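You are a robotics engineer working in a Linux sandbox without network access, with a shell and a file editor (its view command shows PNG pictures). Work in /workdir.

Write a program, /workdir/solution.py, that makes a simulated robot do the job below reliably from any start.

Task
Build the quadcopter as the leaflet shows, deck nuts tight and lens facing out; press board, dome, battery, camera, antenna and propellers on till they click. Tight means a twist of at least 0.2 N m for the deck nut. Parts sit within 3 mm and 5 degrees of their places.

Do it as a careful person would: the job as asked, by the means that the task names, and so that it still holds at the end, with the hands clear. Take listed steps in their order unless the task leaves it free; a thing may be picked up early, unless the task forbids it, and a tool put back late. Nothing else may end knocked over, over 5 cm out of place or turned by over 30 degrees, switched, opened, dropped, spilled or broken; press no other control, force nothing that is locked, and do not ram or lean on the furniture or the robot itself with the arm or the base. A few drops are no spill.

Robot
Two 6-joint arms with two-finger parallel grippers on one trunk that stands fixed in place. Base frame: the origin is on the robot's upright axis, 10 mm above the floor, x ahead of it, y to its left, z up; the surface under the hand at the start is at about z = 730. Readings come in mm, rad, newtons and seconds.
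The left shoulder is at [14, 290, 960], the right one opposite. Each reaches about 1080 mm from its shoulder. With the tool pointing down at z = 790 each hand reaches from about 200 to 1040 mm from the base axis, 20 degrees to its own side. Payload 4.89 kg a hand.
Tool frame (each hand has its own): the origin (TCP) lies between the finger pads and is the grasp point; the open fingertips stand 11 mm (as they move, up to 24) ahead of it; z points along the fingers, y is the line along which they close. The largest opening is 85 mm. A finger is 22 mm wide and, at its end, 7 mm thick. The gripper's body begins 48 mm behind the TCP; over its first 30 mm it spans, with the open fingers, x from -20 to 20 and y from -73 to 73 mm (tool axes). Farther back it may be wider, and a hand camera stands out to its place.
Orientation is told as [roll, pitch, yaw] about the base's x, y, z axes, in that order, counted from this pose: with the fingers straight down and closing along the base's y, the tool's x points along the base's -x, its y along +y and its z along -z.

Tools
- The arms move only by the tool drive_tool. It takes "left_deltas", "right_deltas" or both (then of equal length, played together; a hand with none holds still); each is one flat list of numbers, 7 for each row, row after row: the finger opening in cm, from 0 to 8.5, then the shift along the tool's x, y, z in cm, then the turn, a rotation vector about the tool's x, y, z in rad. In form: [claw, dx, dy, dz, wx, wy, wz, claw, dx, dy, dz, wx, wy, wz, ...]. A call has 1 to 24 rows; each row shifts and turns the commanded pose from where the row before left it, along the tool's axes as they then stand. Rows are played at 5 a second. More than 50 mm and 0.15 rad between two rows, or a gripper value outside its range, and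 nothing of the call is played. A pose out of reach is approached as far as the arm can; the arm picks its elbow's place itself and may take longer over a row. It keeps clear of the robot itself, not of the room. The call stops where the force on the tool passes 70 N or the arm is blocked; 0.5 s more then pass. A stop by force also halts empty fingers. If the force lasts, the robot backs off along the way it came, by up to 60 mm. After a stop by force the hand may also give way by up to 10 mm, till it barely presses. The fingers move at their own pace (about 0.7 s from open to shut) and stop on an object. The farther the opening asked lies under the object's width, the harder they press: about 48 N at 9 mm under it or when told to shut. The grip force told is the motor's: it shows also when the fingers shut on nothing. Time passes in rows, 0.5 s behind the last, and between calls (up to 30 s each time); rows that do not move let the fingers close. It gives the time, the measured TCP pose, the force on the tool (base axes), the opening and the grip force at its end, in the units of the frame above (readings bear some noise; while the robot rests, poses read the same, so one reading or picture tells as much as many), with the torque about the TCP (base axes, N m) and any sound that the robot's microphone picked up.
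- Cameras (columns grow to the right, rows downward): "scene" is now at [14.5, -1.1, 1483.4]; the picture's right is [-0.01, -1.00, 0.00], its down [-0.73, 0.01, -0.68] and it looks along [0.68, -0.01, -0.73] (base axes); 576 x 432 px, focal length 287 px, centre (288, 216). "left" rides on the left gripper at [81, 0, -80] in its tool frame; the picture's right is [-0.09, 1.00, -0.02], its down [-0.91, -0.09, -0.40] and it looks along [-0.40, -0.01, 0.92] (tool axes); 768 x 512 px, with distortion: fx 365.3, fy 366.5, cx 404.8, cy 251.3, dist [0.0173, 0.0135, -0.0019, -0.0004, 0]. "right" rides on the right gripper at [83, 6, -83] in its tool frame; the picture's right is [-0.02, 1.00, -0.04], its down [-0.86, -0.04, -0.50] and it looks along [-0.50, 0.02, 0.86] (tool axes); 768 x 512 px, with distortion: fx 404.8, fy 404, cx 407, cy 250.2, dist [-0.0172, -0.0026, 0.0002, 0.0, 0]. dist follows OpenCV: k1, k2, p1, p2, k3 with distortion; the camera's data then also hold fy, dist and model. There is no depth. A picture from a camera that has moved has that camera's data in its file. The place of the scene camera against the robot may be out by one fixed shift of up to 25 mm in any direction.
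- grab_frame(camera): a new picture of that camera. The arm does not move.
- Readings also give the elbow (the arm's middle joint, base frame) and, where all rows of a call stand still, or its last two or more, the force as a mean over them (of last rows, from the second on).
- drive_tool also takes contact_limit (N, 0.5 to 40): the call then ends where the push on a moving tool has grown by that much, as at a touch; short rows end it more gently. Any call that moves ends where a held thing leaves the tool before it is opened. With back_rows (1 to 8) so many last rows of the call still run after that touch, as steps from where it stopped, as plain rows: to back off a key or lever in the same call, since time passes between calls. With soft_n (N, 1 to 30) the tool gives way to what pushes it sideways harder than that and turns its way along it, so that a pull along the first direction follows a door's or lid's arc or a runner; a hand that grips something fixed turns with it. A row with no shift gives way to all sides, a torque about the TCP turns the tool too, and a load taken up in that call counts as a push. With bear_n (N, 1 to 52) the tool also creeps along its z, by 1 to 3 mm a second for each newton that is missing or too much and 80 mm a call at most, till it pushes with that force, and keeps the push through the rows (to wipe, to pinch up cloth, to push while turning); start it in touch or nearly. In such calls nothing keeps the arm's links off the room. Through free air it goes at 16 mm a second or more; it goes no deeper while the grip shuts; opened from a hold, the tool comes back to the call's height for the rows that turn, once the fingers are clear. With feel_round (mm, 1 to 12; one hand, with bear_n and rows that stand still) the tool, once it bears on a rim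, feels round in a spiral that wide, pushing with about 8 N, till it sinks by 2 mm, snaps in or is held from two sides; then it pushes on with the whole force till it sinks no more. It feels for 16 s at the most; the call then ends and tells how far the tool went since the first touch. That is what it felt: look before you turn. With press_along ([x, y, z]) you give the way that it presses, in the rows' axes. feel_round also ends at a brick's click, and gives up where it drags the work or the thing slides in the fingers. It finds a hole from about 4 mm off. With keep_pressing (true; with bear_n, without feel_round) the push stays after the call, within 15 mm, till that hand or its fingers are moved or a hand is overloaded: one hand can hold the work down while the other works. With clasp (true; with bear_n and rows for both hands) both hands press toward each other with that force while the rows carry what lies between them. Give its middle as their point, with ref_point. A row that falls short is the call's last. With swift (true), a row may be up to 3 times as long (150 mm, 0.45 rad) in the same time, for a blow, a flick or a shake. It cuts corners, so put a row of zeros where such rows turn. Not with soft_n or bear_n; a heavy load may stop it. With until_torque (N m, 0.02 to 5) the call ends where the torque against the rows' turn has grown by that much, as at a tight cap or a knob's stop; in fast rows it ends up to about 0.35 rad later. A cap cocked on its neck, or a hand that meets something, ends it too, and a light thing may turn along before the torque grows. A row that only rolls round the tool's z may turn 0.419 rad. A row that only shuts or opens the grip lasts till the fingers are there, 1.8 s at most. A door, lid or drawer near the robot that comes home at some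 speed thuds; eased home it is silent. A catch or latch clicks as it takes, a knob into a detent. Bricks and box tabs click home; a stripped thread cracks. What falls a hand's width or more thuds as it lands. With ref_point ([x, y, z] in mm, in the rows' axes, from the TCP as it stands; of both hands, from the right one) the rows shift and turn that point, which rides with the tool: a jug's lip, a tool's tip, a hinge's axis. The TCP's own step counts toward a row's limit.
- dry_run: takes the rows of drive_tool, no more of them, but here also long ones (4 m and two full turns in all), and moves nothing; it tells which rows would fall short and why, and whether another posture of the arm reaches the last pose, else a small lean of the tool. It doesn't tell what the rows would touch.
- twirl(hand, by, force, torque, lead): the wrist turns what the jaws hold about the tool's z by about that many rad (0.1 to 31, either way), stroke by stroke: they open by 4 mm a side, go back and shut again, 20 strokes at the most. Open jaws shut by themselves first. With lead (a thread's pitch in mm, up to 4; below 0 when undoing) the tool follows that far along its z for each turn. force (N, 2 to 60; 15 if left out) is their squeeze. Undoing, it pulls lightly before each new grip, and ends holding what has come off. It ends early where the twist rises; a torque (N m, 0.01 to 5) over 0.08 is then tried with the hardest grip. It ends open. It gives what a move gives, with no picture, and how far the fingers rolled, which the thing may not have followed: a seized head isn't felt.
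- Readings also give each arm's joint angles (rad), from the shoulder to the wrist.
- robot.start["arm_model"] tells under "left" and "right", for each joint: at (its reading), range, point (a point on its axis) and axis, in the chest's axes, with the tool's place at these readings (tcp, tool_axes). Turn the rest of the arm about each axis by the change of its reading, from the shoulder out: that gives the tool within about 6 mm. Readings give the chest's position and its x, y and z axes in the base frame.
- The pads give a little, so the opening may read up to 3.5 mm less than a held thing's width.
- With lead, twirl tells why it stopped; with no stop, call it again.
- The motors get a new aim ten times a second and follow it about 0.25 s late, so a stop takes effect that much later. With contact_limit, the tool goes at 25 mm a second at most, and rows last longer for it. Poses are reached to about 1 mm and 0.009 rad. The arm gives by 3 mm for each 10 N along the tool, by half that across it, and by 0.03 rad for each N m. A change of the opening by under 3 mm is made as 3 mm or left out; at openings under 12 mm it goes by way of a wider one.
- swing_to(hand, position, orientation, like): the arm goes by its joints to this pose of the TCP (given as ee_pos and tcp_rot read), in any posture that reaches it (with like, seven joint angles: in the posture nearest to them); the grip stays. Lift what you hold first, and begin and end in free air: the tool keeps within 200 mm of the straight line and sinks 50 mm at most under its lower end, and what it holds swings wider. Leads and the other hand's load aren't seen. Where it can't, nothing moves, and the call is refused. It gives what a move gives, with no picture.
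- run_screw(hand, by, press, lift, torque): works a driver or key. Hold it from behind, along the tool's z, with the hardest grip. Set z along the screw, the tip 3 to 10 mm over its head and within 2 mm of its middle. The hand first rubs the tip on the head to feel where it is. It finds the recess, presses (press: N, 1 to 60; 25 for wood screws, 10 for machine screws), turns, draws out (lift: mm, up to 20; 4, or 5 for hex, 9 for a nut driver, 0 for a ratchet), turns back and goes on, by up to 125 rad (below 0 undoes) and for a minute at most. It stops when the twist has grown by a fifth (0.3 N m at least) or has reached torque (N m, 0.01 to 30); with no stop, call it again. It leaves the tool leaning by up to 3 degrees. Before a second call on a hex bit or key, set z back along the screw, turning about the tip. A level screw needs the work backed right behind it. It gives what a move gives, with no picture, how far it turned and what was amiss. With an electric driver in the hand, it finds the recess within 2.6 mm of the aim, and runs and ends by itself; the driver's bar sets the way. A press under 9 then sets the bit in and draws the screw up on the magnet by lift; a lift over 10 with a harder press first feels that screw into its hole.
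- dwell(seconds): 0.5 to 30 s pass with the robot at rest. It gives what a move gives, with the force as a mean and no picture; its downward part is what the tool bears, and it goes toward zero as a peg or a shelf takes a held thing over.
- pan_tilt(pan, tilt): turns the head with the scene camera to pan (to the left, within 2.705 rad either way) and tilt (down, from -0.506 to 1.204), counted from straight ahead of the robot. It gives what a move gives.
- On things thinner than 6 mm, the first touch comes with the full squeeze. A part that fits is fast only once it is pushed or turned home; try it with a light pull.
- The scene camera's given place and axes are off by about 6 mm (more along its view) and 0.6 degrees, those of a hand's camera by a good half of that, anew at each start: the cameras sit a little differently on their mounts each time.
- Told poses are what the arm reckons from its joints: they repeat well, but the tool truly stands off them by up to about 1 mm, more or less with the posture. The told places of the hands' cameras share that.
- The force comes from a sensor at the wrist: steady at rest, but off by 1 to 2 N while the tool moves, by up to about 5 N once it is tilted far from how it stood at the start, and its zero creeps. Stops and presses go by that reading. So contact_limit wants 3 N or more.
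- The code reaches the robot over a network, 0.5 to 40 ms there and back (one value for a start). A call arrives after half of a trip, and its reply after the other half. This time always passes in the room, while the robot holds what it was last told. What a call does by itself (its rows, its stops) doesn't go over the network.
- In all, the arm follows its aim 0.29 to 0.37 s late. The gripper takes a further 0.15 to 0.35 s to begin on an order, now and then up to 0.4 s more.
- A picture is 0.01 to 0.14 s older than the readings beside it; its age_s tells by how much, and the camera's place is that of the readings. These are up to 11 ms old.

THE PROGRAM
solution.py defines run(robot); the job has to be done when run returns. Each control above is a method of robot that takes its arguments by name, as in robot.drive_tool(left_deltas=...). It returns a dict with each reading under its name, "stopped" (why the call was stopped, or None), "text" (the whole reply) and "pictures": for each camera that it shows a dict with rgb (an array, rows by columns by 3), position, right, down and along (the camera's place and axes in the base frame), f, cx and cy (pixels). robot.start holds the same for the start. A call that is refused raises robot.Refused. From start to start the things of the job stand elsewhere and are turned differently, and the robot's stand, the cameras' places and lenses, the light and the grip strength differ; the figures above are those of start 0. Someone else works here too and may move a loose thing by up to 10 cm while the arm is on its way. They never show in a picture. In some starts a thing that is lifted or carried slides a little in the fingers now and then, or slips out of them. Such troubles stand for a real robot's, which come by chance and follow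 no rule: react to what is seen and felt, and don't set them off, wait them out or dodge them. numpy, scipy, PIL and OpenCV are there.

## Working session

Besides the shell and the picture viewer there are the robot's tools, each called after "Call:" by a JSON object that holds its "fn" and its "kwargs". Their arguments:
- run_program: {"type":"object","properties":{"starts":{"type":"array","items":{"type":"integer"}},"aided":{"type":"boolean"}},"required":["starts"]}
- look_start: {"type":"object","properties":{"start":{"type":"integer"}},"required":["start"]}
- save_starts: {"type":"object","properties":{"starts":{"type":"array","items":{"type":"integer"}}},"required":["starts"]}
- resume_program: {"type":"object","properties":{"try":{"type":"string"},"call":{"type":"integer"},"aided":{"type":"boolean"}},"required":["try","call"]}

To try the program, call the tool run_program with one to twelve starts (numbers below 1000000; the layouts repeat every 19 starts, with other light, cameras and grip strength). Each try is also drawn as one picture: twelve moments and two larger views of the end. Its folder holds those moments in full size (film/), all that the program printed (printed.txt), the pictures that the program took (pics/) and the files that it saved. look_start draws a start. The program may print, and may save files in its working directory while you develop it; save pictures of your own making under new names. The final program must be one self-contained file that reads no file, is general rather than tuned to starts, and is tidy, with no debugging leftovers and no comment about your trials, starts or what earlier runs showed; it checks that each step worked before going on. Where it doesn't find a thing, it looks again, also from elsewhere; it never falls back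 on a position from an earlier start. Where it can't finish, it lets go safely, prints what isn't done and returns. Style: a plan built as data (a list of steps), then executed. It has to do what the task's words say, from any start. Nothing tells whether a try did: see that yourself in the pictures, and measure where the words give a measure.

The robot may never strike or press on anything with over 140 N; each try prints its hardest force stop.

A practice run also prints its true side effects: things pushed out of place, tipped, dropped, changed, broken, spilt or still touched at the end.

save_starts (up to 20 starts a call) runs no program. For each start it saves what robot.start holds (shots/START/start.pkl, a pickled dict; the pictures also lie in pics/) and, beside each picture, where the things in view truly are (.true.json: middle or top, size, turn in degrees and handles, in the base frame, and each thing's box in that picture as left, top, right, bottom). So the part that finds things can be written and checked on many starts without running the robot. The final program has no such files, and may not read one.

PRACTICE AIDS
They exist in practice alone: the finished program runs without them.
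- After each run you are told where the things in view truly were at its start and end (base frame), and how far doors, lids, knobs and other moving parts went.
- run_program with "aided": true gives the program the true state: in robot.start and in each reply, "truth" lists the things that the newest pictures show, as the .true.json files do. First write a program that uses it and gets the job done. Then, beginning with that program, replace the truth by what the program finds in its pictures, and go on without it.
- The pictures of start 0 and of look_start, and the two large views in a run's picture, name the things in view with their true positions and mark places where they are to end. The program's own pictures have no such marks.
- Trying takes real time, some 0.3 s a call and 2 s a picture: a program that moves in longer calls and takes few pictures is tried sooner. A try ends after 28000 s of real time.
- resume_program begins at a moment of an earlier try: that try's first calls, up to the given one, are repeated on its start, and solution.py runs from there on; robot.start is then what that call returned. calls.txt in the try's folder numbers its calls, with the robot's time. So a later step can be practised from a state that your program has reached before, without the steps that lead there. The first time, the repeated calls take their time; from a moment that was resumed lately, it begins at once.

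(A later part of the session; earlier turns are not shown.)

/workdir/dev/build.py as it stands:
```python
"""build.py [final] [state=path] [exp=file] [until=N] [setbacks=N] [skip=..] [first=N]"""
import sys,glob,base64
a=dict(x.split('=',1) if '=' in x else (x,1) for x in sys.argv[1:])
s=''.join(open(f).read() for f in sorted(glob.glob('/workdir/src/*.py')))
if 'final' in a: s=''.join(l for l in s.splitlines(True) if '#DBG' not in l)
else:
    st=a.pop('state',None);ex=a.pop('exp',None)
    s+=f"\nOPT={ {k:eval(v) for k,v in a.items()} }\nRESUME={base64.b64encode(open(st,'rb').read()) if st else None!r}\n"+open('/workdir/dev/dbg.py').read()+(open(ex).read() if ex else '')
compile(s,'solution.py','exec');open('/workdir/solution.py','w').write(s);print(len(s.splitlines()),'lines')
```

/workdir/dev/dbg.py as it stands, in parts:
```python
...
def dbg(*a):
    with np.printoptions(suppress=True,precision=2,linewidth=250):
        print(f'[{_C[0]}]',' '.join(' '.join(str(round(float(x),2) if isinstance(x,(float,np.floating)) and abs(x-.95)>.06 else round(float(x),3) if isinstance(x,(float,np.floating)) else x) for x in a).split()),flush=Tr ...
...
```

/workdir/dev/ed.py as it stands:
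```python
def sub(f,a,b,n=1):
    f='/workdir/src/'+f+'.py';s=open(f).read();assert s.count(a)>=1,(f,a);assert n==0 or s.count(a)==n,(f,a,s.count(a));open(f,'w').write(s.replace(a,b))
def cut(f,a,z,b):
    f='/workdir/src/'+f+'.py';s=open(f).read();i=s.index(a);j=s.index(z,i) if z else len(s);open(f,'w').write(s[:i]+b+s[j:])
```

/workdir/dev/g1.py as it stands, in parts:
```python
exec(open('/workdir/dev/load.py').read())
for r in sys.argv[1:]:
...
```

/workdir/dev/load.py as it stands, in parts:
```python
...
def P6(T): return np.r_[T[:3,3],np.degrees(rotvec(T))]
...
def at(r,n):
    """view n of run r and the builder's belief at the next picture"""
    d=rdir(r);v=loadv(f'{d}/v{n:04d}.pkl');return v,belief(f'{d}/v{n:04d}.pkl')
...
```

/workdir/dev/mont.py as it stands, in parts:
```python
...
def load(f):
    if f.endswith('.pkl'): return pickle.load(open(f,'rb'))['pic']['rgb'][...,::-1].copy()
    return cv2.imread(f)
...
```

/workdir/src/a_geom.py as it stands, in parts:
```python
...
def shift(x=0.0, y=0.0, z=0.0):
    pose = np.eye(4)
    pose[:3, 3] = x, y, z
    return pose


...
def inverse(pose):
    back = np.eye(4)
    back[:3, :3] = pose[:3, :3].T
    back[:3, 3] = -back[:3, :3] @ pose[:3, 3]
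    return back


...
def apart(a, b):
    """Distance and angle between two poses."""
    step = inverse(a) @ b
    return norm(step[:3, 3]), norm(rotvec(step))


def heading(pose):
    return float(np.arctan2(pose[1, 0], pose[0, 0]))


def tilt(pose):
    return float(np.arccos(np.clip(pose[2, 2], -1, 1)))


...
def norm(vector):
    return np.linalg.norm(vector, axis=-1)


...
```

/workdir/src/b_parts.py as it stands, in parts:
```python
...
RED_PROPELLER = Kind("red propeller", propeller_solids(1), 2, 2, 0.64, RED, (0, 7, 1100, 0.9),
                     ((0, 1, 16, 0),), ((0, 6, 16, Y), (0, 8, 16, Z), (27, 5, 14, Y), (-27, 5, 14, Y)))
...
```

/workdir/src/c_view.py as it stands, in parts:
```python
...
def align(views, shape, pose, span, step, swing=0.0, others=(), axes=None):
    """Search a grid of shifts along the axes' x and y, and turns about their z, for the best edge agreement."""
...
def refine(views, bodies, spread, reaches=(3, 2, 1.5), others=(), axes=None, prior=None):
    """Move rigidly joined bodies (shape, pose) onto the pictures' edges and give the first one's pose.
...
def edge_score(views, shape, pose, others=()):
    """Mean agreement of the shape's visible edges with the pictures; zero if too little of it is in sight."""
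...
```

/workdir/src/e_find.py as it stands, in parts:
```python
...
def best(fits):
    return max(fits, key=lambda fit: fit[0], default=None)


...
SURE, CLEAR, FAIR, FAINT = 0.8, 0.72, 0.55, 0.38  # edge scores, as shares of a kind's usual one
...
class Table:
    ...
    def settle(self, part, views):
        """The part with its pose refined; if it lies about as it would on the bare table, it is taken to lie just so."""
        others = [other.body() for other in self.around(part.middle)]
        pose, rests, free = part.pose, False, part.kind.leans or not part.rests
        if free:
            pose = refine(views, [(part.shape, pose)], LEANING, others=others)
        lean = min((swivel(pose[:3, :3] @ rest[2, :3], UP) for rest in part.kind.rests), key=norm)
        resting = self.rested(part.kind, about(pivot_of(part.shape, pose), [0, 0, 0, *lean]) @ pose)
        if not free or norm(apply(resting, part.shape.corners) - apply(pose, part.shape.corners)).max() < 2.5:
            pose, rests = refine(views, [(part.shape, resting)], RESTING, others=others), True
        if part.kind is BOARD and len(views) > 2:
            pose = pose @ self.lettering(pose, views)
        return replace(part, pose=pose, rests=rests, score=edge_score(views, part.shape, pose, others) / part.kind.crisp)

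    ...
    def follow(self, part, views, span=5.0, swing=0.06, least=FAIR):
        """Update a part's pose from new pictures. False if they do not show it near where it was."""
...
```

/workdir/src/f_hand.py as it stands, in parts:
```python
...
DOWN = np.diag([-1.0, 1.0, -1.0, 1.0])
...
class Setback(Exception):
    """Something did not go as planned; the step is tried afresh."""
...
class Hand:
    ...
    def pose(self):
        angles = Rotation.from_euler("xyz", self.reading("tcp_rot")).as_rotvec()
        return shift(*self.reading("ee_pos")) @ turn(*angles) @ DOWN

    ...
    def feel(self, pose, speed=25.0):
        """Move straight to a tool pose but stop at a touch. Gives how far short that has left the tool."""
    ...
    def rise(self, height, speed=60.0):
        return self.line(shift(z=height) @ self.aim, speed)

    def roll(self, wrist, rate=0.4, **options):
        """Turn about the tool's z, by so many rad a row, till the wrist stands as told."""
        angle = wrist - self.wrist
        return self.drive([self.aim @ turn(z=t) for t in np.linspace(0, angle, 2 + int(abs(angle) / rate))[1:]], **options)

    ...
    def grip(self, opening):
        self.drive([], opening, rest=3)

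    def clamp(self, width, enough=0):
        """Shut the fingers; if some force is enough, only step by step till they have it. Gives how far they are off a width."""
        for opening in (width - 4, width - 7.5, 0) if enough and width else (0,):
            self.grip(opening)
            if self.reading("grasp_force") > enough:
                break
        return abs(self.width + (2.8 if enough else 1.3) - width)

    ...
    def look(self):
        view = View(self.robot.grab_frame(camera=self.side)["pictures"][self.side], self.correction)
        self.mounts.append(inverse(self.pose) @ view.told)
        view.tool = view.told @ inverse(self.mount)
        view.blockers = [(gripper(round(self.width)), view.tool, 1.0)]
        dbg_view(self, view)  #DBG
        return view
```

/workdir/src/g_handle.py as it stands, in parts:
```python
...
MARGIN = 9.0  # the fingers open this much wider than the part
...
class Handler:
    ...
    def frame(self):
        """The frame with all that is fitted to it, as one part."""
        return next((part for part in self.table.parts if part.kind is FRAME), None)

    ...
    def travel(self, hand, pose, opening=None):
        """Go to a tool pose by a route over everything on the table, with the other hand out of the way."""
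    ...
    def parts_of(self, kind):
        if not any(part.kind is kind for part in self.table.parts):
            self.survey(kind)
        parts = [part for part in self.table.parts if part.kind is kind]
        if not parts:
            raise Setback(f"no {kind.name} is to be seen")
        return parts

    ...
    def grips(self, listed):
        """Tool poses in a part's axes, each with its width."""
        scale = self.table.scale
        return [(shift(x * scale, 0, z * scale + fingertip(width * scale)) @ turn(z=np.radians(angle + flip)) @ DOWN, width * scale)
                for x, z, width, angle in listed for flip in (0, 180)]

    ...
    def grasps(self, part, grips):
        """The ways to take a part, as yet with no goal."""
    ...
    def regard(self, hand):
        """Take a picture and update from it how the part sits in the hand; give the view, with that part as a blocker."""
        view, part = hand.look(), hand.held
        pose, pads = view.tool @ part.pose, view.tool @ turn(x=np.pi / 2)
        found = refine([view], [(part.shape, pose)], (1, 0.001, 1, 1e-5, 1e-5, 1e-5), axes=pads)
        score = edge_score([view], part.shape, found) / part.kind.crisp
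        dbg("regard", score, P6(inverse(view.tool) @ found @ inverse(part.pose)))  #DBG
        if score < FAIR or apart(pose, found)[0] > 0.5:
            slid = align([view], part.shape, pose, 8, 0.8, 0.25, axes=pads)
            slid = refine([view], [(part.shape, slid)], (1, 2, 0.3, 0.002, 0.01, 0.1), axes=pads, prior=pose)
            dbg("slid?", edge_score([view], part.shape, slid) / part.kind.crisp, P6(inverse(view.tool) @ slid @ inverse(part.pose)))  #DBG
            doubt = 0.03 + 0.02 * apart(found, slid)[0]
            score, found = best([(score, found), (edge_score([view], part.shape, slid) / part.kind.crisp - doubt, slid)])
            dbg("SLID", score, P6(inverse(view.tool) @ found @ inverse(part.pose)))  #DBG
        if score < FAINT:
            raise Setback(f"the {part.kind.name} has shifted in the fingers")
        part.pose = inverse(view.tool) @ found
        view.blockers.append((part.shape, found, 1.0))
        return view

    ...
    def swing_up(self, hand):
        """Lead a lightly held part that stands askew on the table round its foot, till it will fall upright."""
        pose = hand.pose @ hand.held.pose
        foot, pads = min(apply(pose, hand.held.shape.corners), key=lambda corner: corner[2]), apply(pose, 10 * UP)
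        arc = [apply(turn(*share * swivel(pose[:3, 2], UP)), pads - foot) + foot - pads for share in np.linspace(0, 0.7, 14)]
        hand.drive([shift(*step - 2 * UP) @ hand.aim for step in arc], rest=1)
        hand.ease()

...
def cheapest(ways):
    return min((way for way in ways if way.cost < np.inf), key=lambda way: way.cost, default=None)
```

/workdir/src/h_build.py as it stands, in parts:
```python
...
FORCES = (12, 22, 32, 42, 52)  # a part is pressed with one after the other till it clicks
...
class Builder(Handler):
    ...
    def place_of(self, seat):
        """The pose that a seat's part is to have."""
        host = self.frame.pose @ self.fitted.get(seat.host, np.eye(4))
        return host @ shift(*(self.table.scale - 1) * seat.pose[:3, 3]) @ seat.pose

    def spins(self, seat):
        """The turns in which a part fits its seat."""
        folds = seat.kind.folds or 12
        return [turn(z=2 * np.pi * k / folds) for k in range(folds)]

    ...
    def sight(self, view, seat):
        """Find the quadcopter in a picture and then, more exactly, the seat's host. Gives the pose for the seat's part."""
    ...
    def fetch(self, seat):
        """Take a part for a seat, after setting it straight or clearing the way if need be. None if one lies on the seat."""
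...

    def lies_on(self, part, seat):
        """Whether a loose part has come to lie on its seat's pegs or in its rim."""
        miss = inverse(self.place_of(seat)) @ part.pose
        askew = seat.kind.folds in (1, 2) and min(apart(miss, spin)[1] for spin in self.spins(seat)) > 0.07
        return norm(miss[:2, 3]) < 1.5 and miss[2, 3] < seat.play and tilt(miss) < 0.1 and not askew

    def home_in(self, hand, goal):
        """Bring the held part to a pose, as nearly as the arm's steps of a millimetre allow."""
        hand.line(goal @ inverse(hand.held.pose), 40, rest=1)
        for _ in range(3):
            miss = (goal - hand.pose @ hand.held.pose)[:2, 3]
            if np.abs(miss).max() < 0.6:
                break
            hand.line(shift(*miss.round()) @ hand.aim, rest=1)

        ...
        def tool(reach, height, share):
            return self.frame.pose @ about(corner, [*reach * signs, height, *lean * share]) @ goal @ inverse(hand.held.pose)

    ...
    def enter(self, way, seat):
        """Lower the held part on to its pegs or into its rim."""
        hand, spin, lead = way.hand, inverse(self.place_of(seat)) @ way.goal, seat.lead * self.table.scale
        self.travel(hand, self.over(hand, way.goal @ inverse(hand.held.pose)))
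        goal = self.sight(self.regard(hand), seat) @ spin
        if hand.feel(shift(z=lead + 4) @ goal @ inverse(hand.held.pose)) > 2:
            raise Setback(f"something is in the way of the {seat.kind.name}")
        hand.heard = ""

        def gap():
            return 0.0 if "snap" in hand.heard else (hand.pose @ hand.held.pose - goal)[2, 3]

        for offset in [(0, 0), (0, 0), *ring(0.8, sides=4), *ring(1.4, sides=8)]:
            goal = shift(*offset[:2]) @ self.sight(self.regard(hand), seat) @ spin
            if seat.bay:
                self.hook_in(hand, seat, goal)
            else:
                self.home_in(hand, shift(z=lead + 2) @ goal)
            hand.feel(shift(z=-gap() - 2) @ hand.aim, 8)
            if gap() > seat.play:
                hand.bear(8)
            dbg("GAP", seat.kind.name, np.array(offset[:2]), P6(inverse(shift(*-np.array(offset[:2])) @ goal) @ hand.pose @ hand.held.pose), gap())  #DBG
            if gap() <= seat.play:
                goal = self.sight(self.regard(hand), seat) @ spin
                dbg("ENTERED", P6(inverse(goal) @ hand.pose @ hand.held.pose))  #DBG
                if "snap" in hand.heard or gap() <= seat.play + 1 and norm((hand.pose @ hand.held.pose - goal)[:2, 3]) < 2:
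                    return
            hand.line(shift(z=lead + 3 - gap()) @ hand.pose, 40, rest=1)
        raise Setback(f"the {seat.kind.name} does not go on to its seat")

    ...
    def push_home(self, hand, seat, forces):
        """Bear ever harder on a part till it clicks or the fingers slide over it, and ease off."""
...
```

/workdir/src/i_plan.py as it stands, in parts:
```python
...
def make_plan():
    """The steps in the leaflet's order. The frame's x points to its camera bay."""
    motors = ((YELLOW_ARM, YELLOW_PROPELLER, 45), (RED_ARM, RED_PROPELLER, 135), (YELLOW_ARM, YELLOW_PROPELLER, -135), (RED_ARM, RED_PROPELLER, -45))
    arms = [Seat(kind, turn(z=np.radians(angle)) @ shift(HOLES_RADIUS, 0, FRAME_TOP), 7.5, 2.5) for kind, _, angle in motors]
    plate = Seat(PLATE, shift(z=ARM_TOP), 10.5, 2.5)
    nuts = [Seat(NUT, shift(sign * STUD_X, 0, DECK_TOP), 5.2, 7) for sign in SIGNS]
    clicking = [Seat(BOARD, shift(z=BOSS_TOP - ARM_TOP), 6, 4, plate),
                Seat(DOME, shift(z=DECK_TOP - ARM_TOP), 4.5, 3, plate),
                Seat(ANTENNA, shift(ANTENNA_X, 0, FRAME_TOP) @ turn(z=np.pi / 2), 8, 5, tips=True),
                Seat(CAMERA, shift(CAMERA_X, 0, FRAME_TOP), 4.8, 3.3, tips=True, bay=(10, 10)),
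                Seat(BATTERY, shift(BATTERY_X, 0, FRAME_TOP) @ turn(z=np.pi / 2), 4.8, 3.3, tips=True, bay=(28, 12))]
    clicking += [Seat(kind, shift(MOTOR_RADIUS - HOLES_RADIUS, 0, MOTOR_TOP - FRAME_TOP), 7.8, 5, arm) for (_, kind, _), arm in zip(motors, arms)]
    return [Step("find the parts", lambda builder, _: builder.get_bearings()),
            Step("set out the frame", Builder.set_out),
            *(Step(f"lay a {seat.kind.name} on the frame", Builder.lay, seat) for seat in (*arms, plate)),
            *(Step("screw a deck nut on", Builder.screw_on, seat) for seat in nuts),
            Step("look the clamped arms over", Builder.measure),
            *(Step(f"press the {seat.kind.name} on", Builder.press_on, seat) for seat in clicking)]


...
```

View /workdir/v/m1.png

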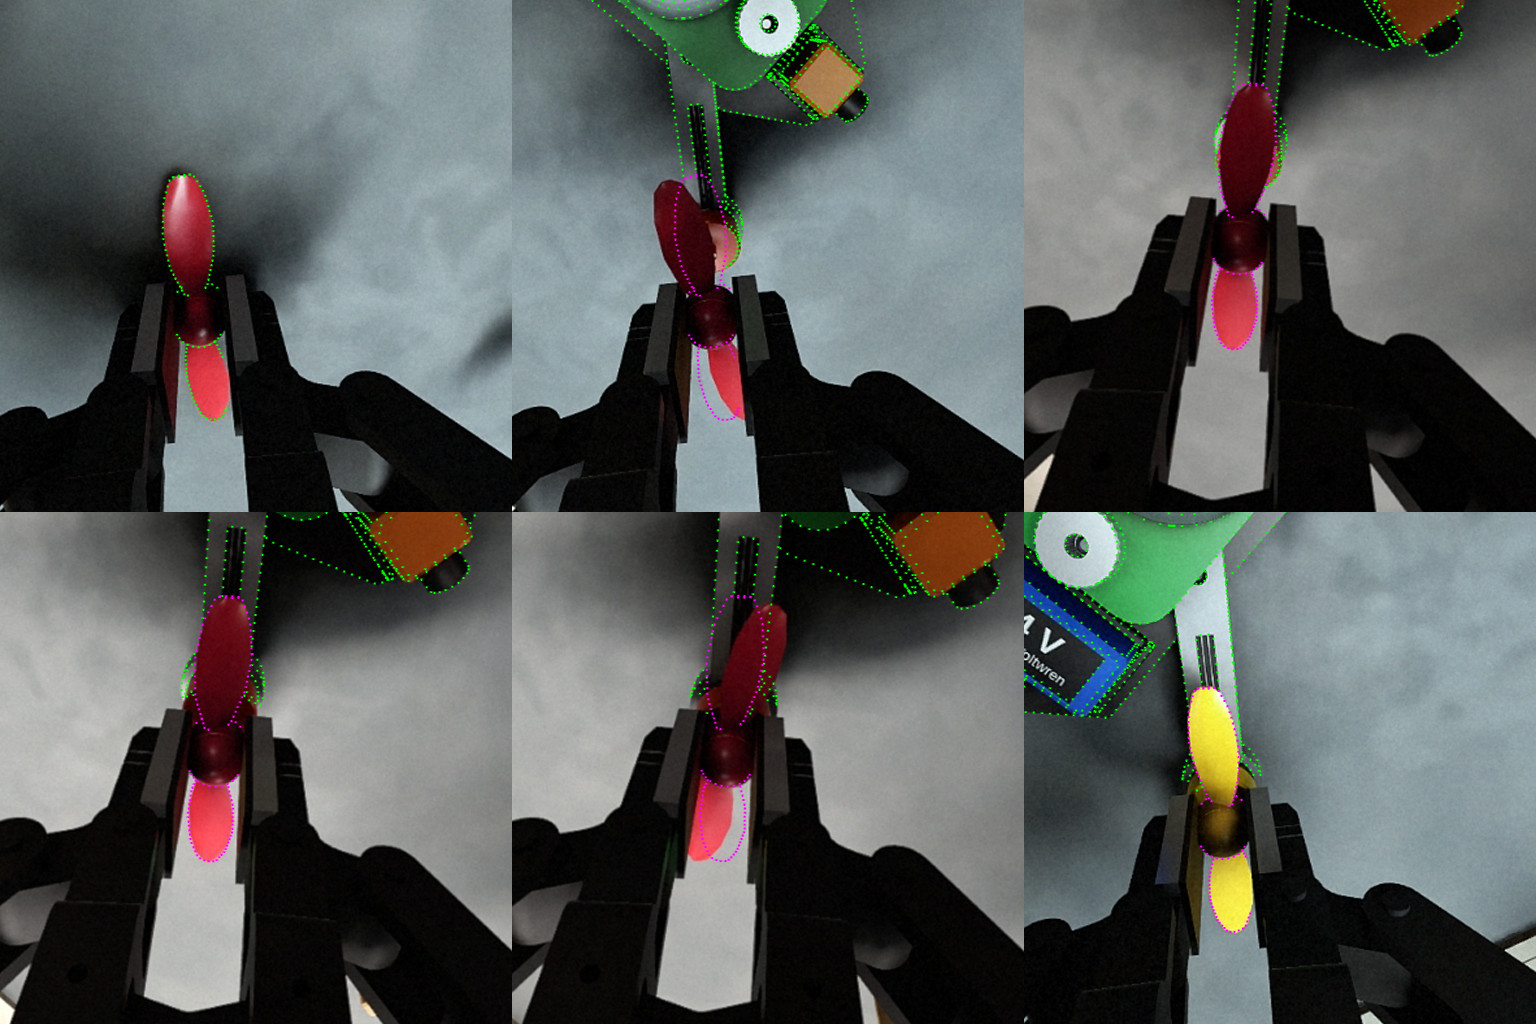

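```bash
cd /workdir && cat > dev/w3.py <<'E'
exec(open('/workdir/dev/load.py').read())
import re
for f in glob.glob('/workdir/runs/0[23]*/log.txt'):
  for l in open(f):
    m=re.match(r'\[(\d+)\] SETBACK the .*propeller has shifted',l)
    if m:
      try:
        v,b=at(f.split('/')[-2],int(m[1]));h=[h for h in b.hands if h.held][0];P=v.tool@h.held.pose
        Q=refine([v],[(h.held.shape,align([v],h.held.shape,P,4,1,0.5))],(2,2,2,.05,.05,.3));print(f.split('/')[-2],m[1],P6(inverse(P)@Q),edge_score([v],h.held.shape,Q))
      except Exception as e: print(f,e)
E
python dev/w3.py; dev/lg 033_start61 130 236 130 | grep -E "GAP|ENTERED|pick|in hand|SLID" | cut -c1-110; sed -n 145,213p src/c_view.py
```

```text
029_start52 838 [  1.17  -0.08   0.36  -0.1   -3.59 -13.29] 0.6022876684629898
033_start59 906 [ 0.51 -0.03  0.38  0.48 -0.45  9.53] 0.5369919959680515
033_start59 981 [ 0.71 -0.09  0.02 -0.1  -0.48 -9.86] 0.5533651993982109
[130] pick yellow arm left 0.03 [603.9 267.02 753.27 0.64 0.84 -5.02] grip [44.63 0. 24.84 -0. -0.87 -0. ]
[138] in hand [ 0.04 0.38 1.18 -0. 0.16 -0.2 ]
[146] pick yellow arm left 0.45 [682.59 342.07 740.81 3.53 -8.43 45.3 ] grip [11.24 0. 24.54 0. 0. 0. ]
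[153] in hand [-1.75 0.29 2.36 -0.14 0.8 -0.17]
[162] GAP yellow arm [0 0] [ 0.49 -0.11 9.45 -0.02 0.4 -0.2 ] 9.45
[168] GAP yellow arm [0 0] [ 0.04 0.93 2.57 -0.02 -0.4 0.26] 2.57
[173] GAP yellow arm [0.8 0. ] [ 1.05 0.74 9.19 0.09 -0.29 -0.2 ] 9.19
[179] GAP yellow arm [0. 0.8] [-0.48 0.34 2.58 -0.08 0.11 0.35] 2.58
[184] GAP yellow arm [-0.8 0. ] [-1.01 0.23 2.65 -0.03 0.4 0.02] 2.65
[189] GAP yellow arm [-0. -0.8] [-0.04 -1.06 9.36 -0.02 0. -0.07] 9.36
[196] GAP yellow arm [1.4 0. ] [ 1.43 0.2 2.59 -0.02 -0.29 -0.33] 2.59
[201] GAP yellow arm [0.99 0.99] [ 0.56 1.25 2.63 -0.02 -0.11 0.46] 2.63
[207] GAP yellow arm [0. 1.4] [-0.37 1.61 9.12 -0.02 0.29 -0.3 ] 9.12
[215] GAP yellow arm [-0.99 0.99] [-1.55 0.47 2.53 -0.02 -0.11 0.21] 2.53
[220] GAP yellow arm [-1.4 0. ] [-1.55 -0.47 2.53 -0.02 -0.11 -0.08] 2.53
[225] GAP yellow arm [-0.99 -0.99] [-1.28 -0.63 2.73 -0.02 -0.11 0.04] 2.73
[230] GAP yellow arm [-0. -1.4] [ 0.47 -1.55 9.36 -0.02 0. 0.05] 9.36
[235] GAP yellow arm [ 0.99 -0.99] [ 0.83 -0.72 9.31 0.09 0.23 0.02] 9.31
def about(pivot, six):
    """The motion that shifts along and turns about the pivot's axes."""
    return pivot @ nudge(six) @ inverse(pivot)


def pivot_of(shape, pose, axes=None):
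    pivot = np.eye(4) if axes is None else axes.copy()
    pivot[:3, 3] = apply(pose, shape.middle)
    return pivot


def align(views, shape, pose, span, step, swing=0.0, others=(), axes=None):
    """Search a grid of shifts along the axes' x and y, and turns about their z, for the best edge agreement."""
    pivot = pivot_of(shape, pose, axes)
    offsets = np.arange(-np.ceil(span / step), np.ceil(span / step) + 1) * step
    grid = np.stack(np.meshgrid(offsets, offsets), -1).reshape(-1, 2).astype(np.float32)
    turns = int(np.ceil(swing * shape.radius / step / 1.5))
    seen = [(view, view.edges_of(shape, pose, others)) for view in views]
    seen = [(view, index[::1 + len(index) // 300]) for view, index in seen if len(index) > 5]
    best = -np.inf, pose
    for angle in np.linspace(-swing, swing, 2 * turns + 1) if seen else ():
        turned = about(pivot, [0, 0, 0, 0, 0, angle]) @ pose
        total = 0
        for view, index in seen:
            pixels, normals = view.trace(shape, turned, index)
            points = apply(turned, shape.points[index])
            rates = np.stack([view.project(points + pivot[:3, k]) - pixels for k in (0, 1)]).astype(np.float32)
            moved = pixels.astype(np.float32) + np.tensordot(grid, rates, 1)
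            blur = int(np.clip(round(0.45 * step * float(norm(rates).mean())), 0, 3))
            total = total + view.agreement(moved, normals, blur).sum(1)
        if total.max() > best[0]:
            best = total.max(), about(pivot, [*grid[total.argmax()], 0, 0, 0, angle]) @ pose
    return best[1]


def refine(views, bodies, spread, reaches=(3, 2, 1.5), others=(), axes=None, prior=None):
    """Move rigidly joined bodies (shape, pose) onto the pictures' edges and give the first one's pose.
    The spread is the uncertainty of the prior pose, along and about the axes."""
    shape, pose = bodies[0]
    prior = pose if prior is None else prior
    pivot = pivot_of(shape, prior, axes)
    start = inverse(pivot) @ pose @ inverse(prior) @ pivot
    six = np.r_[start[:3, 3], rotvec(start)]
    bodies = [(body, prior @ inverse(pose) @ place) for body, place in bodies]
    spread = np.asarray(spread, float)
    for reach in reaches:
        moved = [(body, about(pivot, six) @ place, -0.1) for body, place in bodies]
        matches = [(Match.find(view, body, moved[k][1], reach, [*others, *moved[:k], *moved[k + 1:]]), place)
                   for view in views for k, (body, place) in enumerate(bodies)]
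        matches = [(match, apply(place, match.points)) for match, place in matches if match]
        if not matches:
            break

        def misses(trial):
            motion = about(pivot, trial)
            return np.concatenate([match.misses(apply(motion, points)) for match, points in matches])

        six = gauss_newton(misses, np.concatenate([match.weights for match, _ in matches]), six, spread, reach / 3)
    return about(pivot, six) @ prior


def edge_score(views, shape, pose, others=()):
    """Mean agreement of the shape's visible edges with the pictures; zero if too little of it is in sight."""
    values = []
    for view in views:
        index = view.edges_of(shape, pose, others)
        if len(index) > 12:
            values.append(view.agreement(*view.trace(shape, pose, index)))
    return float(np.concatenate(values).mean()) if values else 0.0
```

```bash
cd /workdir && dev/sm 033 "SLID|slipped" 90; cat > /tmp/e.py <<'E'
exec(open('/workdir/dev/ed.py').read())
sub('e_find','part.pose, False, part.kind.leans or not part.rests','part.pose, False, not part.rests or (part.kind.leans and len(views) > 2)')
sub('i_plan','FRAME_TOP), 7.5, 2.5)','FRAME_TOP), 7.5, 3.2)')
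sub('i_plan','10.5, 2.5)','10.5, 3.2)')
E
python /tmp/e.py; cat > dev/exp8.py <<'E'
def experiment(b,plan):
    for ang in (5,8,11,14,17,-7):
        part=b.parts_of(RED_PROPELLER)[0]
        way=cheapest(b.grasps(part,b.grips([(0,1,16,ang)])));h=way.hand
        b.travel(h,part.pose@way.grip@shift(z=-30),way.width+MARGIN)
        b.table.follow(part,[h.look()],8,0.3)
        h.feel(part.pose@way.grip);v=h.look();b.table.follow(part,[v]);a0=heading(inverse(part.pose)@v.tool@DOWN)
        h.clamp(way.width);v=h.look();b.table.follow(part,[v],6,0.3);a1=heading(inverse(part.pose)@v.tool@DOWN);w=h.width
        h.grip(way.width+MARGIN);h.clamp(way.width);v=h.look();b.table.follow(part,[v],6,0.3);a2=heading(inverse(part.pose)@v.tool@DOWN)
        dbg('TEST',ang,np.degrees([a0,a1,a2]),w,h.width)
        h.grip(way.width+MARGIN);h.rise(30)
    raise Quit
E
python dev/build.py state=runs/033_start59/state0896.z exp=dev/exp8.py
```

```text
== /workdir/runs/033_start59 [1065] END
[640] SLID 1.12 [-0.08 0.56 -0. -0. 0. -0. ]
[906] SLID 0.07 [-5.76 -0.06 0.02 -0. 18.22 -0.26]
[981] SLID 0.06 [-0.48 0.19 -0. 0. 0. -0. ]
== /workdir/runs/033_start61 [1123] END
[865] SLID 1.25 [-0.47 -1.06 0. -0. 0. 0. ]
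== /workdir/runs/033_start63 [794] END
[114] SETBACK the yellow arm has slipped out of the fingers
== /workdir/runs/033_start72 [822] END
[725] SLID 1.28 [-0.29 -1.09 -0. 0. 0. 0. ]
2351 lines
```

Call:
{"fn": "resume_program", "kwargs": {"try": "033_start59", "call": 896}}

```text
start 59: the program ran to its end; ended at 1600 s after 66 calls; force stops 0; side effects: none; picture: runs/034_start59/film.png
truly, at the start (base frame, mm): quadcopter frame middle [619.0, -102.0, 746.0], turned -76.0 degrees; red motor arm middle [555.0, 372.0, 747.0], turned 15.0 degrees; yellow motor arm middle [752.0, 264.0, 747.0], turned 10.0 degrees; red motor arm middle [503.0, 43.0, 747.0], turned -92.0 degrees; yellow motor arm middle [631.0, 97.0, 747.0], turned -80.0 degrees; deck plate middle [732.0, 36.0, 745.0], turned -121.0 degrees; deck nut middle [802.0, 151.0, 737.0], turned -155.0 degrees; deck nut middle [502.0, -260.0, 737.0], turned 35.0 degrees; flight board middle [734.0, 19.0, 736.0], turned 162.0 degrees; clear dome middle [804.0, -70.0, 747.0], turned 168.0 degrees; flight battery middle [491.0, -190.0, 740.0], turned 63.0 degrees; flight camera middle [485.0, -100.0, 741.0], turned -102.0 degrees; stub antenna middle [658.0, 287.0, 737.0], turned 54.0 degrees; red propeller middle [607.0, -437.0, 738.0], turned -9.0 degrees; yellow propeller middle [609.0, -341.0, 738.0], turned 40.0 degrees; red propeller middle [735.0, -298.0, 738.0], turned -163.0 degrees
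truly, at the end (base frame, mm): quadcopter frame middle [635.0, -121.0, 746.0], turned -171.0 degrees; red motor arm middle [595.0, -165.0, 752.0], turned -124.0 degrees; yellow motor arm middle [686.0, -149.0, 752.0], turned -35.0 degrees; red motor arm middle [671.0, -58.0, 752.0], turned 55.0 degrees; yellow motor arm middle [581.0, -72.0, 752.0], turned 143.0 degrees; deck plate middle [633.0, -111.0, 758.0], turned -171.0 degrees; deck nut middle [639.0, -147.0, 762.0], turned -157.0 degrees; clear dome middle [633.0, -111.0, 772.0], turned -150.0 degrees; flight battery middle [643.0, -175.0, 754.0], turned 9.0 degrees; flight camera middle [623.0, -44.0, 754.0], turned -170.0 degrees; stub antenna middle [646.0, -199.0, 760.0], turned 84.0 degrees; red propeller middle [574.0, -196.0, 774.0], turned -125.0 degrees; yellow propeller middle [551.0, -50.0, 774.0], turned 143.0 degrees; red propeller middle [736.0, -298.0, 738.0], turned -156.0 degrees; yellow propeller middle [717.0, -171.0, 774.0], turned -35.0 degrees; leaflet middle [953.0, -314.0, 864.0], turned -97.0 degrees
```

```bash
cd /workdir && grep -E "TEST|CRASH" runs/034*/log.txt
```

```text
[905] TEST 5 [4.7 4.75 4.77] 14.9 14.9
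[916] TEST 8 [7.93 8. 8.03] 14.9 14.9
[927] TEST 11 [10.9 11.05 11.1 ] 14.9 14.9
[938] TEST 14 [13.75 13.11 12.58] 14.5 14.5
[949] TEST 17 [16.76 11.42 11.29] 14.9 14.9
[960] TEST -7 [-7.06 -7.23 -7.24] 14.9 14.9
```

```bash
cd /workdir && cat > dev/exp8.py <<'E'
def experiment(b,plan):
    seat=plan[18].seat;way=b.fetch(seat);h=way.hand
    def yaw(tag):
        v=h.look();b.sight(v,seat);sh=b.table.shapes[seat.kind];P=b.place_of(seat)
        Q=refine([v],[(sh,align([v],sh,P,2,1,0.7))],(1,1,1,.001,.001,.3));dbg('TEST',tag,P6(inverse(P)@Q),h.heard,h.twist,h.force,'frame',np.degrees(heading(b.frame.pose)))
    b.enter(way,seat)
    h.roll(h.wrist+0.19,0.1,rest=1);yaw('turned')
    b.push_home(h,seat,FORCES);yaw('pushed');h.held=None
    h.grip(24);yaw('open');h.clamp(15);h.heard=''
    for k in range(3):
        h.roll(h.wrist-0.07,0.1,rest=1);yaw('back')
    h.grip(24);yaw('open');h.rise(30);yaw('up')
    raise Quit
E
python dev/build.py state=runs/033_start59/state0896.z exp=dev/exp8.py
```

```text
2352 lines
```

Call:
{"fn": "resume_program", "kwargs": {"try": "033_start59", "call": 896}}

```text
start 59: the program ran to its end; ended at 1568 s after 36 calls; force stops 0; side effects: none; picture: runs/035_start59/film.png
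truly, at the start (base frame, mm): quadcopter frame middle [619.0, -102.0, 746.0], turned -76.0 degrees; red motor arm middle [555.0, 372.0, 747.0], turned 15.0 degrees; yellow motor arm middle [752.0, 264.0, 747.0], turned 10.0 degrees; red motor arm middle [503.0, 43.0, 747.0], turned -92.0 degrees; yellow motor arm middle [631.0, 97.0, 747.0], turned -80.0 degrees; deck plate middle [732.0, 36.0, 745.0], turned -121.0 degrees; deck nut middle [802.0, 151.0, 737.0], turned -155.0 degrees; deck nut middle [502.0, -260.0, 737.0], turned 35.0 degrees; flight board middle [734.0, 19.0, 736.0], turned 162.0 degrees; clear dome middle [804.0, -70.0, 747.0], turned 168.0 degrees; flight battery middle [491.0, -190.0, 740.0], turned 63.0 degrees; flight camera middle [485.0, -100.0, 741.0], turned -102.0 degrees; stub antenna middle [658.0, 287.0, 737.0], turned 54.0 degrees; red propeller middle [607.0, -437.0, 738.0], turned -9.0 degrees; yellow propeller middle [609.0, -341.0, 738.0], turned 40.0 degrees; red propeller middle [735.0, -298.0, 738.0], turned -163.0 degrees
truly, at the end (base frame, mm): quadcopter frame middle [652.0, -130.0, 746.0], turned -162.0 degrees; red motor arm middle [620.0, -179.0, 752.0], turned -115.0 degrees; yellow motor arm middle [708.0, -149.0, 752.0], turned -25.0 degrees; red motor arm middle [677.0, -61.0, 752.0], turned 65.0 degrees; yellow motor arm middle [591.0, -91.0, 752.0], turned 153.0 degrees; deck plate middle [648.0, -120.0, 758.0], turned -162.0 degrees; deck nut middle [660.0, -155.0, 762.0], turned -147.0 degrees; deck nut middle [637.0, -86.0, 762.0], turned 60.0 degrees; flight board middle [648.0, -120.0, 765.0], turned -162.0 degrees; clear dome middle [648.0, -120.0, 772.0], turned -140.0 degrees; flight battery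 middle [669.0, -181.0, 754.0], turned 18.0 degrees; flight camera middle [627.0, -56.0, 754.0], turned -160.0 degrees; red propeller middle [605.0, -213.0, 774.0], turned -115.0 degrees; yellow propeller middle [557.0, -73.0, 774.0], turned 153.0 degrees; red propeller middle [693.0, -27.0, 774.0], turned -125.0 degrees; yellow propeller middle [741.0, -165.0, 774.0], turned -25.0 degrees
```

```bash
cd /workdir && grep -E "TEST|CRASH|PRESS" runs/035*/log.txt
```

```text
[913] TEST turned [ 1.04 -0.05 0.39 0. -0. -10.53] 0.01 [ 0.4 -0.2 1.2] frame 98.58
[914] PRESS red propeller 12 -0.3 [ 0.2 -0.8 12.5]
[915] PRESS red propeller 22 -0.5 [-2. -0.4 22.5]
[916] PRESS red propeller 32 -1.4 [-2.4 -1. 31.9] snap
[919] TEST pushed [ 0.48 -0.07 -0.57 0. 0. -10.31] snap -0.01 [-0.3 -0.2 3.3] frame 98.48
[921] TEST open [ 0.36 -0.07 -0.42 0. 0. -10.5 ] snap 0.0 [-0.2 -0.2 0.6] frame 98.47
[924] TEST back [ 0.34 0.06 -0.29 0. 0. -9.63] -0.29 [-1.3 1.2 0.2] frame 100.92
[926] TEST back [ 0.25 0.03 -0.33 0. 0. -9.69] -0.26 [-1.1 0.2 0.2] frame 104.25
[928] TEST back [ 0.2 0.02 -0.32 0. 0. -9.59] -0.3 [-1.4 1.6 0.4] frame 108.44
[930] TEST open [ 0.3 -0.04 -0.45 0. 0. -10.47] -0.01 [0.2 0.6 0.2] frame 108.4
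[932] TEST up [ 0.24 -0. -0.51 0. 0. -10.53] -0.02 [0.6 1. 0.2] frame 108.43
```

```bash
cd /workdir && cat > /tmp/e.py <<'E'
exec(open('/workdir/dev/ed.py').read())
cut('g_handle','''        if score < FAIR or apart(pose, found)[0] > 0.5:''','''        if score < FAINT:
            raise Setback(f"the {part.kind.name} has shifted''','''        if score < CLEAR or apart(pose, found)[0] > 0.5:
            fits = [(score, found)]
            for axes, span, twist in ((pads, 8, 0.01), (view.tool, 1.5, 0.2)):
                slid = align([view], part.shape, pose, span, 0.8, 0.25, axes=axes)
                slid = refine([view], [(part.shape, slid)], (1, 2, 0.3, 0.002, twist, 0.1), axes=pads, prior=pose)
                dbg("slid?", edge_score([view], part.shape, slid) / part.kind.crisp, P6(inverse(view.tool) @ slid @ inverse(part.pose)))  #DBG
                doubt = 0.05 + 0.03 * apart(found, slid)[0]
                fits.append((edge_score([view], part.shape, slid) / part.kind.crisp - doubt, slid))
            score, found = best(fits)
            dbg("SLID", score, P6(inverse(view.tool) @ found @ inverse(part.pose)))  #DBG
''')
cut('h_build','    def lies_on(','    def home_in(','''    def askew(self, seat, pose):
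        """Whether a part is turned off the ways in which it fits its seat."""
        turns = [abs(heading(inverse(self.place_of(seat) @ spin) @ pose)) for spin in self.spins(seat)]
        return seat.kind.folds in (1, 2) and min(turns) > 0.06

    def lies_on(self, part, seat):
        """Whether a loose part has come to lie on its seat's pegs or in its rim."""
        miss = inverse(self.place_of(seat)) @ part.pose
        return norm(miss[:2, 3]) < 1.5 and miss[2, 3] < seat.play and tilt(miss) < 0.1 and not self.askew(seat, part.pose)

''')
sub('h_build','''                dbg("ENTERED", P6(inverse(goal) @ hand.pose @ hand.held.pose))  #DBG
                if "snap" in hand.heard or gap() <= seat.play + 1 and norm((hand.pose @ hand.held.pose - goal)[:2, 3]) < 2:
''','''                pose = hand.pose @ hand.held.pose
                dbg("ENTERED", P6(inverse(goal) @ pose))  #DBG
                if "snap" in hand.heard or gap() <= seat.play + 1 and norm((pose - goal)[:2, 3]) < 2 and not self.askew(seat, pose):
''')
E
python /tmp/e.py; grep -h ENTERED runs/02[6-9]*/log.txt runs/03*/log.txt | sed 's/.*\[//; s/\]//' | awk '{a=$6<0?-$6:$6; print a}' | sort -n | tail -8 | tr '\n' ' '; grep -h "regard" runs/02[6-9]*/log.txt runs/03*/log.txt | awk '{n++; if($3<0.72)a++; if($3<0.55)b++} END{print n,a,b}'; python dev/build.py calls=2000
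```

```text
0.73 0.74 0.82 0.93 1 1.05 1.58 2. 707 49 13
2347 lines
```

Call:
{"fn": "run_program", "kwargs": {"starts": [82,91,60,62]}}

```text
start 82: the program ran to its end; ended at 1423 s after 886 calls; force stops 0; side effects: none; picture: runs/036_start82/film.png
truly, at the start (base frame, mm): quadcopter frame middle [578.0, 62.0, 753.0], turned 85.0 degrees; red motor arm middle [421.0, 164.0, 754.0], turned -61.0 degrees; yellow motor arm middle [495.0, 324.0, 759.0], turned 5.0 degrees; red motor arm middle [615.0, 521.0, 754.0], turned -61.0 degrees; yellow motor arm middle [386.0, 326.0, 754.0], turned 75.0 degrees; deck plate middle [759.0, 220.0, 744.0], turned -83.0 degrees; deck nut middle [817.0, -103.0, 744.0], turned 145.0 degrees; deck nut middle [503.0, -220.0, 744.0], turned -109.0 degrees; flight board middle [740.0, 336.0, 742.0], turned -66.0 degrees; clear dome middle [601.0, -287.0, 753.0], turned -86.0 degrees; flight battery middle [729.0, 53.0, 747.0], turned -94.0 degrees; flight camera middle [718.0, -26.0, 748.0], turned -117.0 degrees; stub antenna middle [486.0, 480.0, 744.0], turned 106.0 degrees; red propeller middle [615.0, -155.0, 745.0], turned -52.0 degrees; yellow propeller middle [582.0, -55.0, 745.0], turned 115.0 degrees; red propeller middle [518.0, -168.0, 745.0], turned 12.0 degrees
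truly, at the end (base frame, mm): quadcopter frame middle [591.0, 59.0, 753.0], turned -11.0 degrees; red motor arm middle [644.0, 86.0, 759.0], turned 34.0 degrees; yellow motor arm middle [551.0, 104.0, 759.0], turned 125.0 degrees; red motor arm middle [534.0, 12.0, 759.0], turned -146.0 degrees; yellow motor arm middle [626.0, -6.0, 759.0], turned -56.0 degrees; deck plate middle [589.0, 48.0, 765.0], turned 169.0 degrees; deck nut middle [582.0, 12.0, 769.0], turned -162.0 degrees; clear dome middle [589.0, 48.0, 779.0], turned -120.0 degrees; flight battery middle [602.0, 113.0, 761.0], turned -11.0 degrees; flight camera middle [575.0, -19.0, 761.0], turned -11.0 degrees; red propeller middle [675.0, 107.0, 781.0], turned 34.0 degrees; yellow propeller middle [647.0, -38.0, 781.0], turned 124.0 degrees; red propeller middle [502.0, -10.0, 781.0], turned -146.0 degrees; yellow propeller middle [529.0, 135.0, 781.0], turned 125.0 degrees; arm rest bar middle [519.0, 291.0, 744.0], turned -58.0 degrees
Setback: the camera is not where it was

start 91: the program ran to its end; ended at 1490 s after 878 calls; force stops 0; side effects: none; picture: runs/036_start91/film.png
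truly, at the start (base frame, mm): quadcopter frame middle [651.0, -75.0, 753.0], turned 96.0 degrees; red motor arm middle [610.0, 72.0, 754.0], turned 40.0 degrees; yellow motor arm middle [476.0, 4.0, 754.0], turned 139.0 degrees; red motor arm middle [749.0, 0.0, 754.0], turned -36.0 degrees; yellow motor arm middle [502.0, 168.0, 754.0], turned -95.0 degrees; deck plate middle [797.0, 141.0, 755.0], turned -178.0 degrees; deck nut middle [587.0, -415.0, 744.0], turned 5.0 degrees; flight board middle [757.0, 326.0, 742.0], turned 162.0 degrees; clear dome middle [558.0, -157.0, 754.0], turned 50.0 degrees; flight battery middle [466.0, -321.0, 747.0], turned 14.0 degrees; flight camera middle [592.0, -274.0, 748.0], turned -179.0 degrees; stub antenna middle [473.0, -159.0, 744.0], turned -15.0 degrees; red propeller middle [689.0, -500.0, 745.0], turned -79.0 degrees; yellow propeller middle [695.0, -198.0, 745.0], turned 167.0 degrees; red propeller middle [747.0, -311.0, 745.0], turned -122.0 degrees; yellow propeller middle [472.0, -108.0, 745.0], turned 174.0 degrees
truly, at the end (base frame, mm): quadcopter frame middle [657.0, -38.0, 753.0], turned 155.0 degrees; red motor arm middle [597.0, -53.0, 760.0], turned -157.0 degrees; yellow motor arm middle [638.0, 38.0, 760.0], turned 110.0 degrees; red motor arm middle [727.0, -4.0, 760.0], turned 20.0 degrees; yellow motor arm middle [685.0, -93.0, 760.0], turned -71.0 degrees; deck plate middle [662.0, -27.0, 766.0], turned -25.0 degrees; deck nut middle [645.0, -63.0, 771.0], turned 166.0 degrees; deck nut middle [678.0, 8.0, 770.0], turned 146.0 degrees; clear dome middle [662.0, -27.0, 781.0], turned 108.0 degrees; flight battery middle [632.0, -90.0, 761.0], turned -25.0 degrees; flight camera middle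 [693.0, 38.0, 762.0], turned 155.0 degrees; stub antenna middle [621.0, -113.0, 768.0], turned 33.0 degrees; red propeller middle [560.0, -68.0, 783.0], turned 23.0 degrees; yellow propeller middle [625.0, 75.0, 783.0], turned -70.0 degrees; red propeller middle [765.0, 9.0, 783.0], turned -160.0 degrees; yellow propeller middle [698.0, -131.0, 783.0], turned 109.0 degrees
Setback: the board is not where it was

start 60: the program ran to its end; ended at 1477 s after 952 calls; force stops 0; side effects: none; picture: runs/036_start60/film.png
truly, at the start (base frame, mm): quadcopter frame middle [578.0, 87.0, 749.0], turned 84.0 degrees; red motor arm middle [665.0, 511.0, 750.0], turned 145.0 degrees; yellow motor arm middle [667.0, 208.0, 750.0], turned -106.0 degrees; red motor arm middle [758.0, 404.0, 750.0], turned 14.0 degrees; yellow motor arm middle [458.0, 289.0, 750.0], turned -1.0 degrees; deck plate middle [457.0, 159.0, 740.0], turned -179.0 degrees; deck nut middle [621.0, -40.0, 740.0], turned 60.0 degrees; deck nut middle [640.0, -234.0, 740.0], turned -94.0 degrees; flight board middle [821.0, 143.0, 739.0], turned 128.0 degrees; clear dome middle [521.0, -338.0, 749.0], turned 81.0 degrees; flight battery middle [721.0, -290.0, 743.0], turned -18.0 degrees; flight camera middle [526.0, -74.0, 744.0], turned 30.0 degrees; stub antenna middle [472.0, 66.0, 740.0], turned 121.0 degrees; red propeller middle [608.0, -112.0, 741.0], turned 90.0 degrees; yellow propeller middle [808.0, -219.0, 741.0], turned 53.0 degrees; red propeller middle [547.0, -250.0, 741.0], turned -35.0 degrees
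truly, at the end (base frame, mm): quadcopter frame middle [567.0, 114.0, 749.0], turned 21.0 degrees; red motor arm middle [544.0, 45.0, 755.0], turned -114.0 degrees; yellow motor arm middle [511.0, 131.0, 755.0], turned 157.0 degrees; red motor arm middle [595.0, 165.0, 755.0], turned 69.0 degrees; yellow motor arm middle [629.0, 77.0, 755.0], turned -26.0 degrees; deck plate middle [571.0, 104.0, 761.0], turned 21.0 degrees; deck nut middle [583.0, 70.0, 765.0], turned 1.0 degrees; deck nut middle [558.0, 139.0, 765.0], turned -172.0 degrees; clear dome middle [571.0, 104.0, 774.0], turned 99.0 degrees; flight battery middle [548.0, 165.0, 756.0], turned 21.0 degrees; flight camera middle [595.0, 41.0, 757.0], turned 21.0 degrees; stub antenna middle [539.0, 188.0, 762.0], turned 22.0 degrees; red propeller middle [529.0, 11.0, 777.0], turned -114.0 degrees; yellow propeller middle [663.0, 60.0, 777.0], turned -26.0 degrees; red propeller middle [609.0, 200.0, 777.0], turned 69.0 degrees; yellow propeller middle [476.0, 145.0, 777.0], turned 157.0 degrees

start 62: the program ran to its end; ended at 1270 s after 768 calls; force stops 0; side effects: none; picture: runs/036_start62/film.png
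truly, at the start (base frame, mm): quadcopter frame middle [556.0, 79.0, 749.0], turned -101.0 degrees; red motor arm middle [594.0, 429.0, 750.0], turned 114.0 degrees; yellow motor arm middle [413.0, 182.0, 750.0], turned -88.0 degrees; red motor arm middle [568.0, 178.0, 750.0], turned -140.0 degrees; yellow motor arm middle [453.0, 291.0, 750.0], turned -24.0 degrees; deck plate middle [729.0, 247.0, 741.0], turned 159.0 degrees; deck nut middle [580.0, 509.0, 741.0], turned 94.0 degrees; deck nut middle [573.0, -223.0, 741.0], turned 18.0 degrees; flight board middle [732.0, -134.0, 739.0], turned 50.0 degrees; clear dome middle [476.0, -306.0, 750.0], turned 12.0 degrees; flight battery middle [744.0, 120.0, 744.0], turned 152.0 degrees; flight camera middle [575.0, 240.0, 744.0], turned -11.0 degrees; stub antenna middle [420.0, -73.0, 741.0], turned 96.0 degrees; red propeller middle [556.0, 10.0, 742.0], turned 163.0 degrees; yellow propeller middle [431.0, 13.0, 742.0], turned 117.0 degrees; red propeller middle [503.0, -73.0, 742.0], turned -158.0 degrees
truly, at the end (base frame, mm): quadcopter frame middle [660.0, 41.0, 749.0], turned -145.0 degrees; red motor arm middle [644.0, -16.0, 756.0], turned -98.0 degrees; yellow motor arm middle [719.0, 39.0, 756.0], turned -8.0 degrees; red motor arm middle [665.0, 113.0, 756.0], turned 81.0 degrees; yellow motor arm middle [591.0, 61.0, 756.0], turned 170.0 degrees; deck plate middle [654.0, 49.0, 761.0], turned 35.0 degrees; deck nut middle [634.0, 79.0, 766.0], turned -73.0 degrees; deck nut middle [675.0, 19.0, 766.0], turned -96.0 degrees; clear dome middle [654.0, 49.0, 775.0], turned -32.0 degrees; flight battery middle [691.0, -4.0, 757.0], turned 34.0 degrees; flight camera middle [616.0, 105.0,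 758.0], turned -146.0 degrees; stub antenna middle [705.0, -23.0, 763.0], turned 94.0 degrees; red propeller middle [671.0, 150.0, 777.0], turned -99.0 degrees; yellow propeller middle [756.0, 34.0, 777.0], turned -8.0 degrees; red propeller middle [639.0, -52.0, 777.0], turned 81.0 degrees; yellow propeller middle [554.0, 68.0, 777.0], turned -10.0 degrees
Setback: the deck plate is not where it was
```

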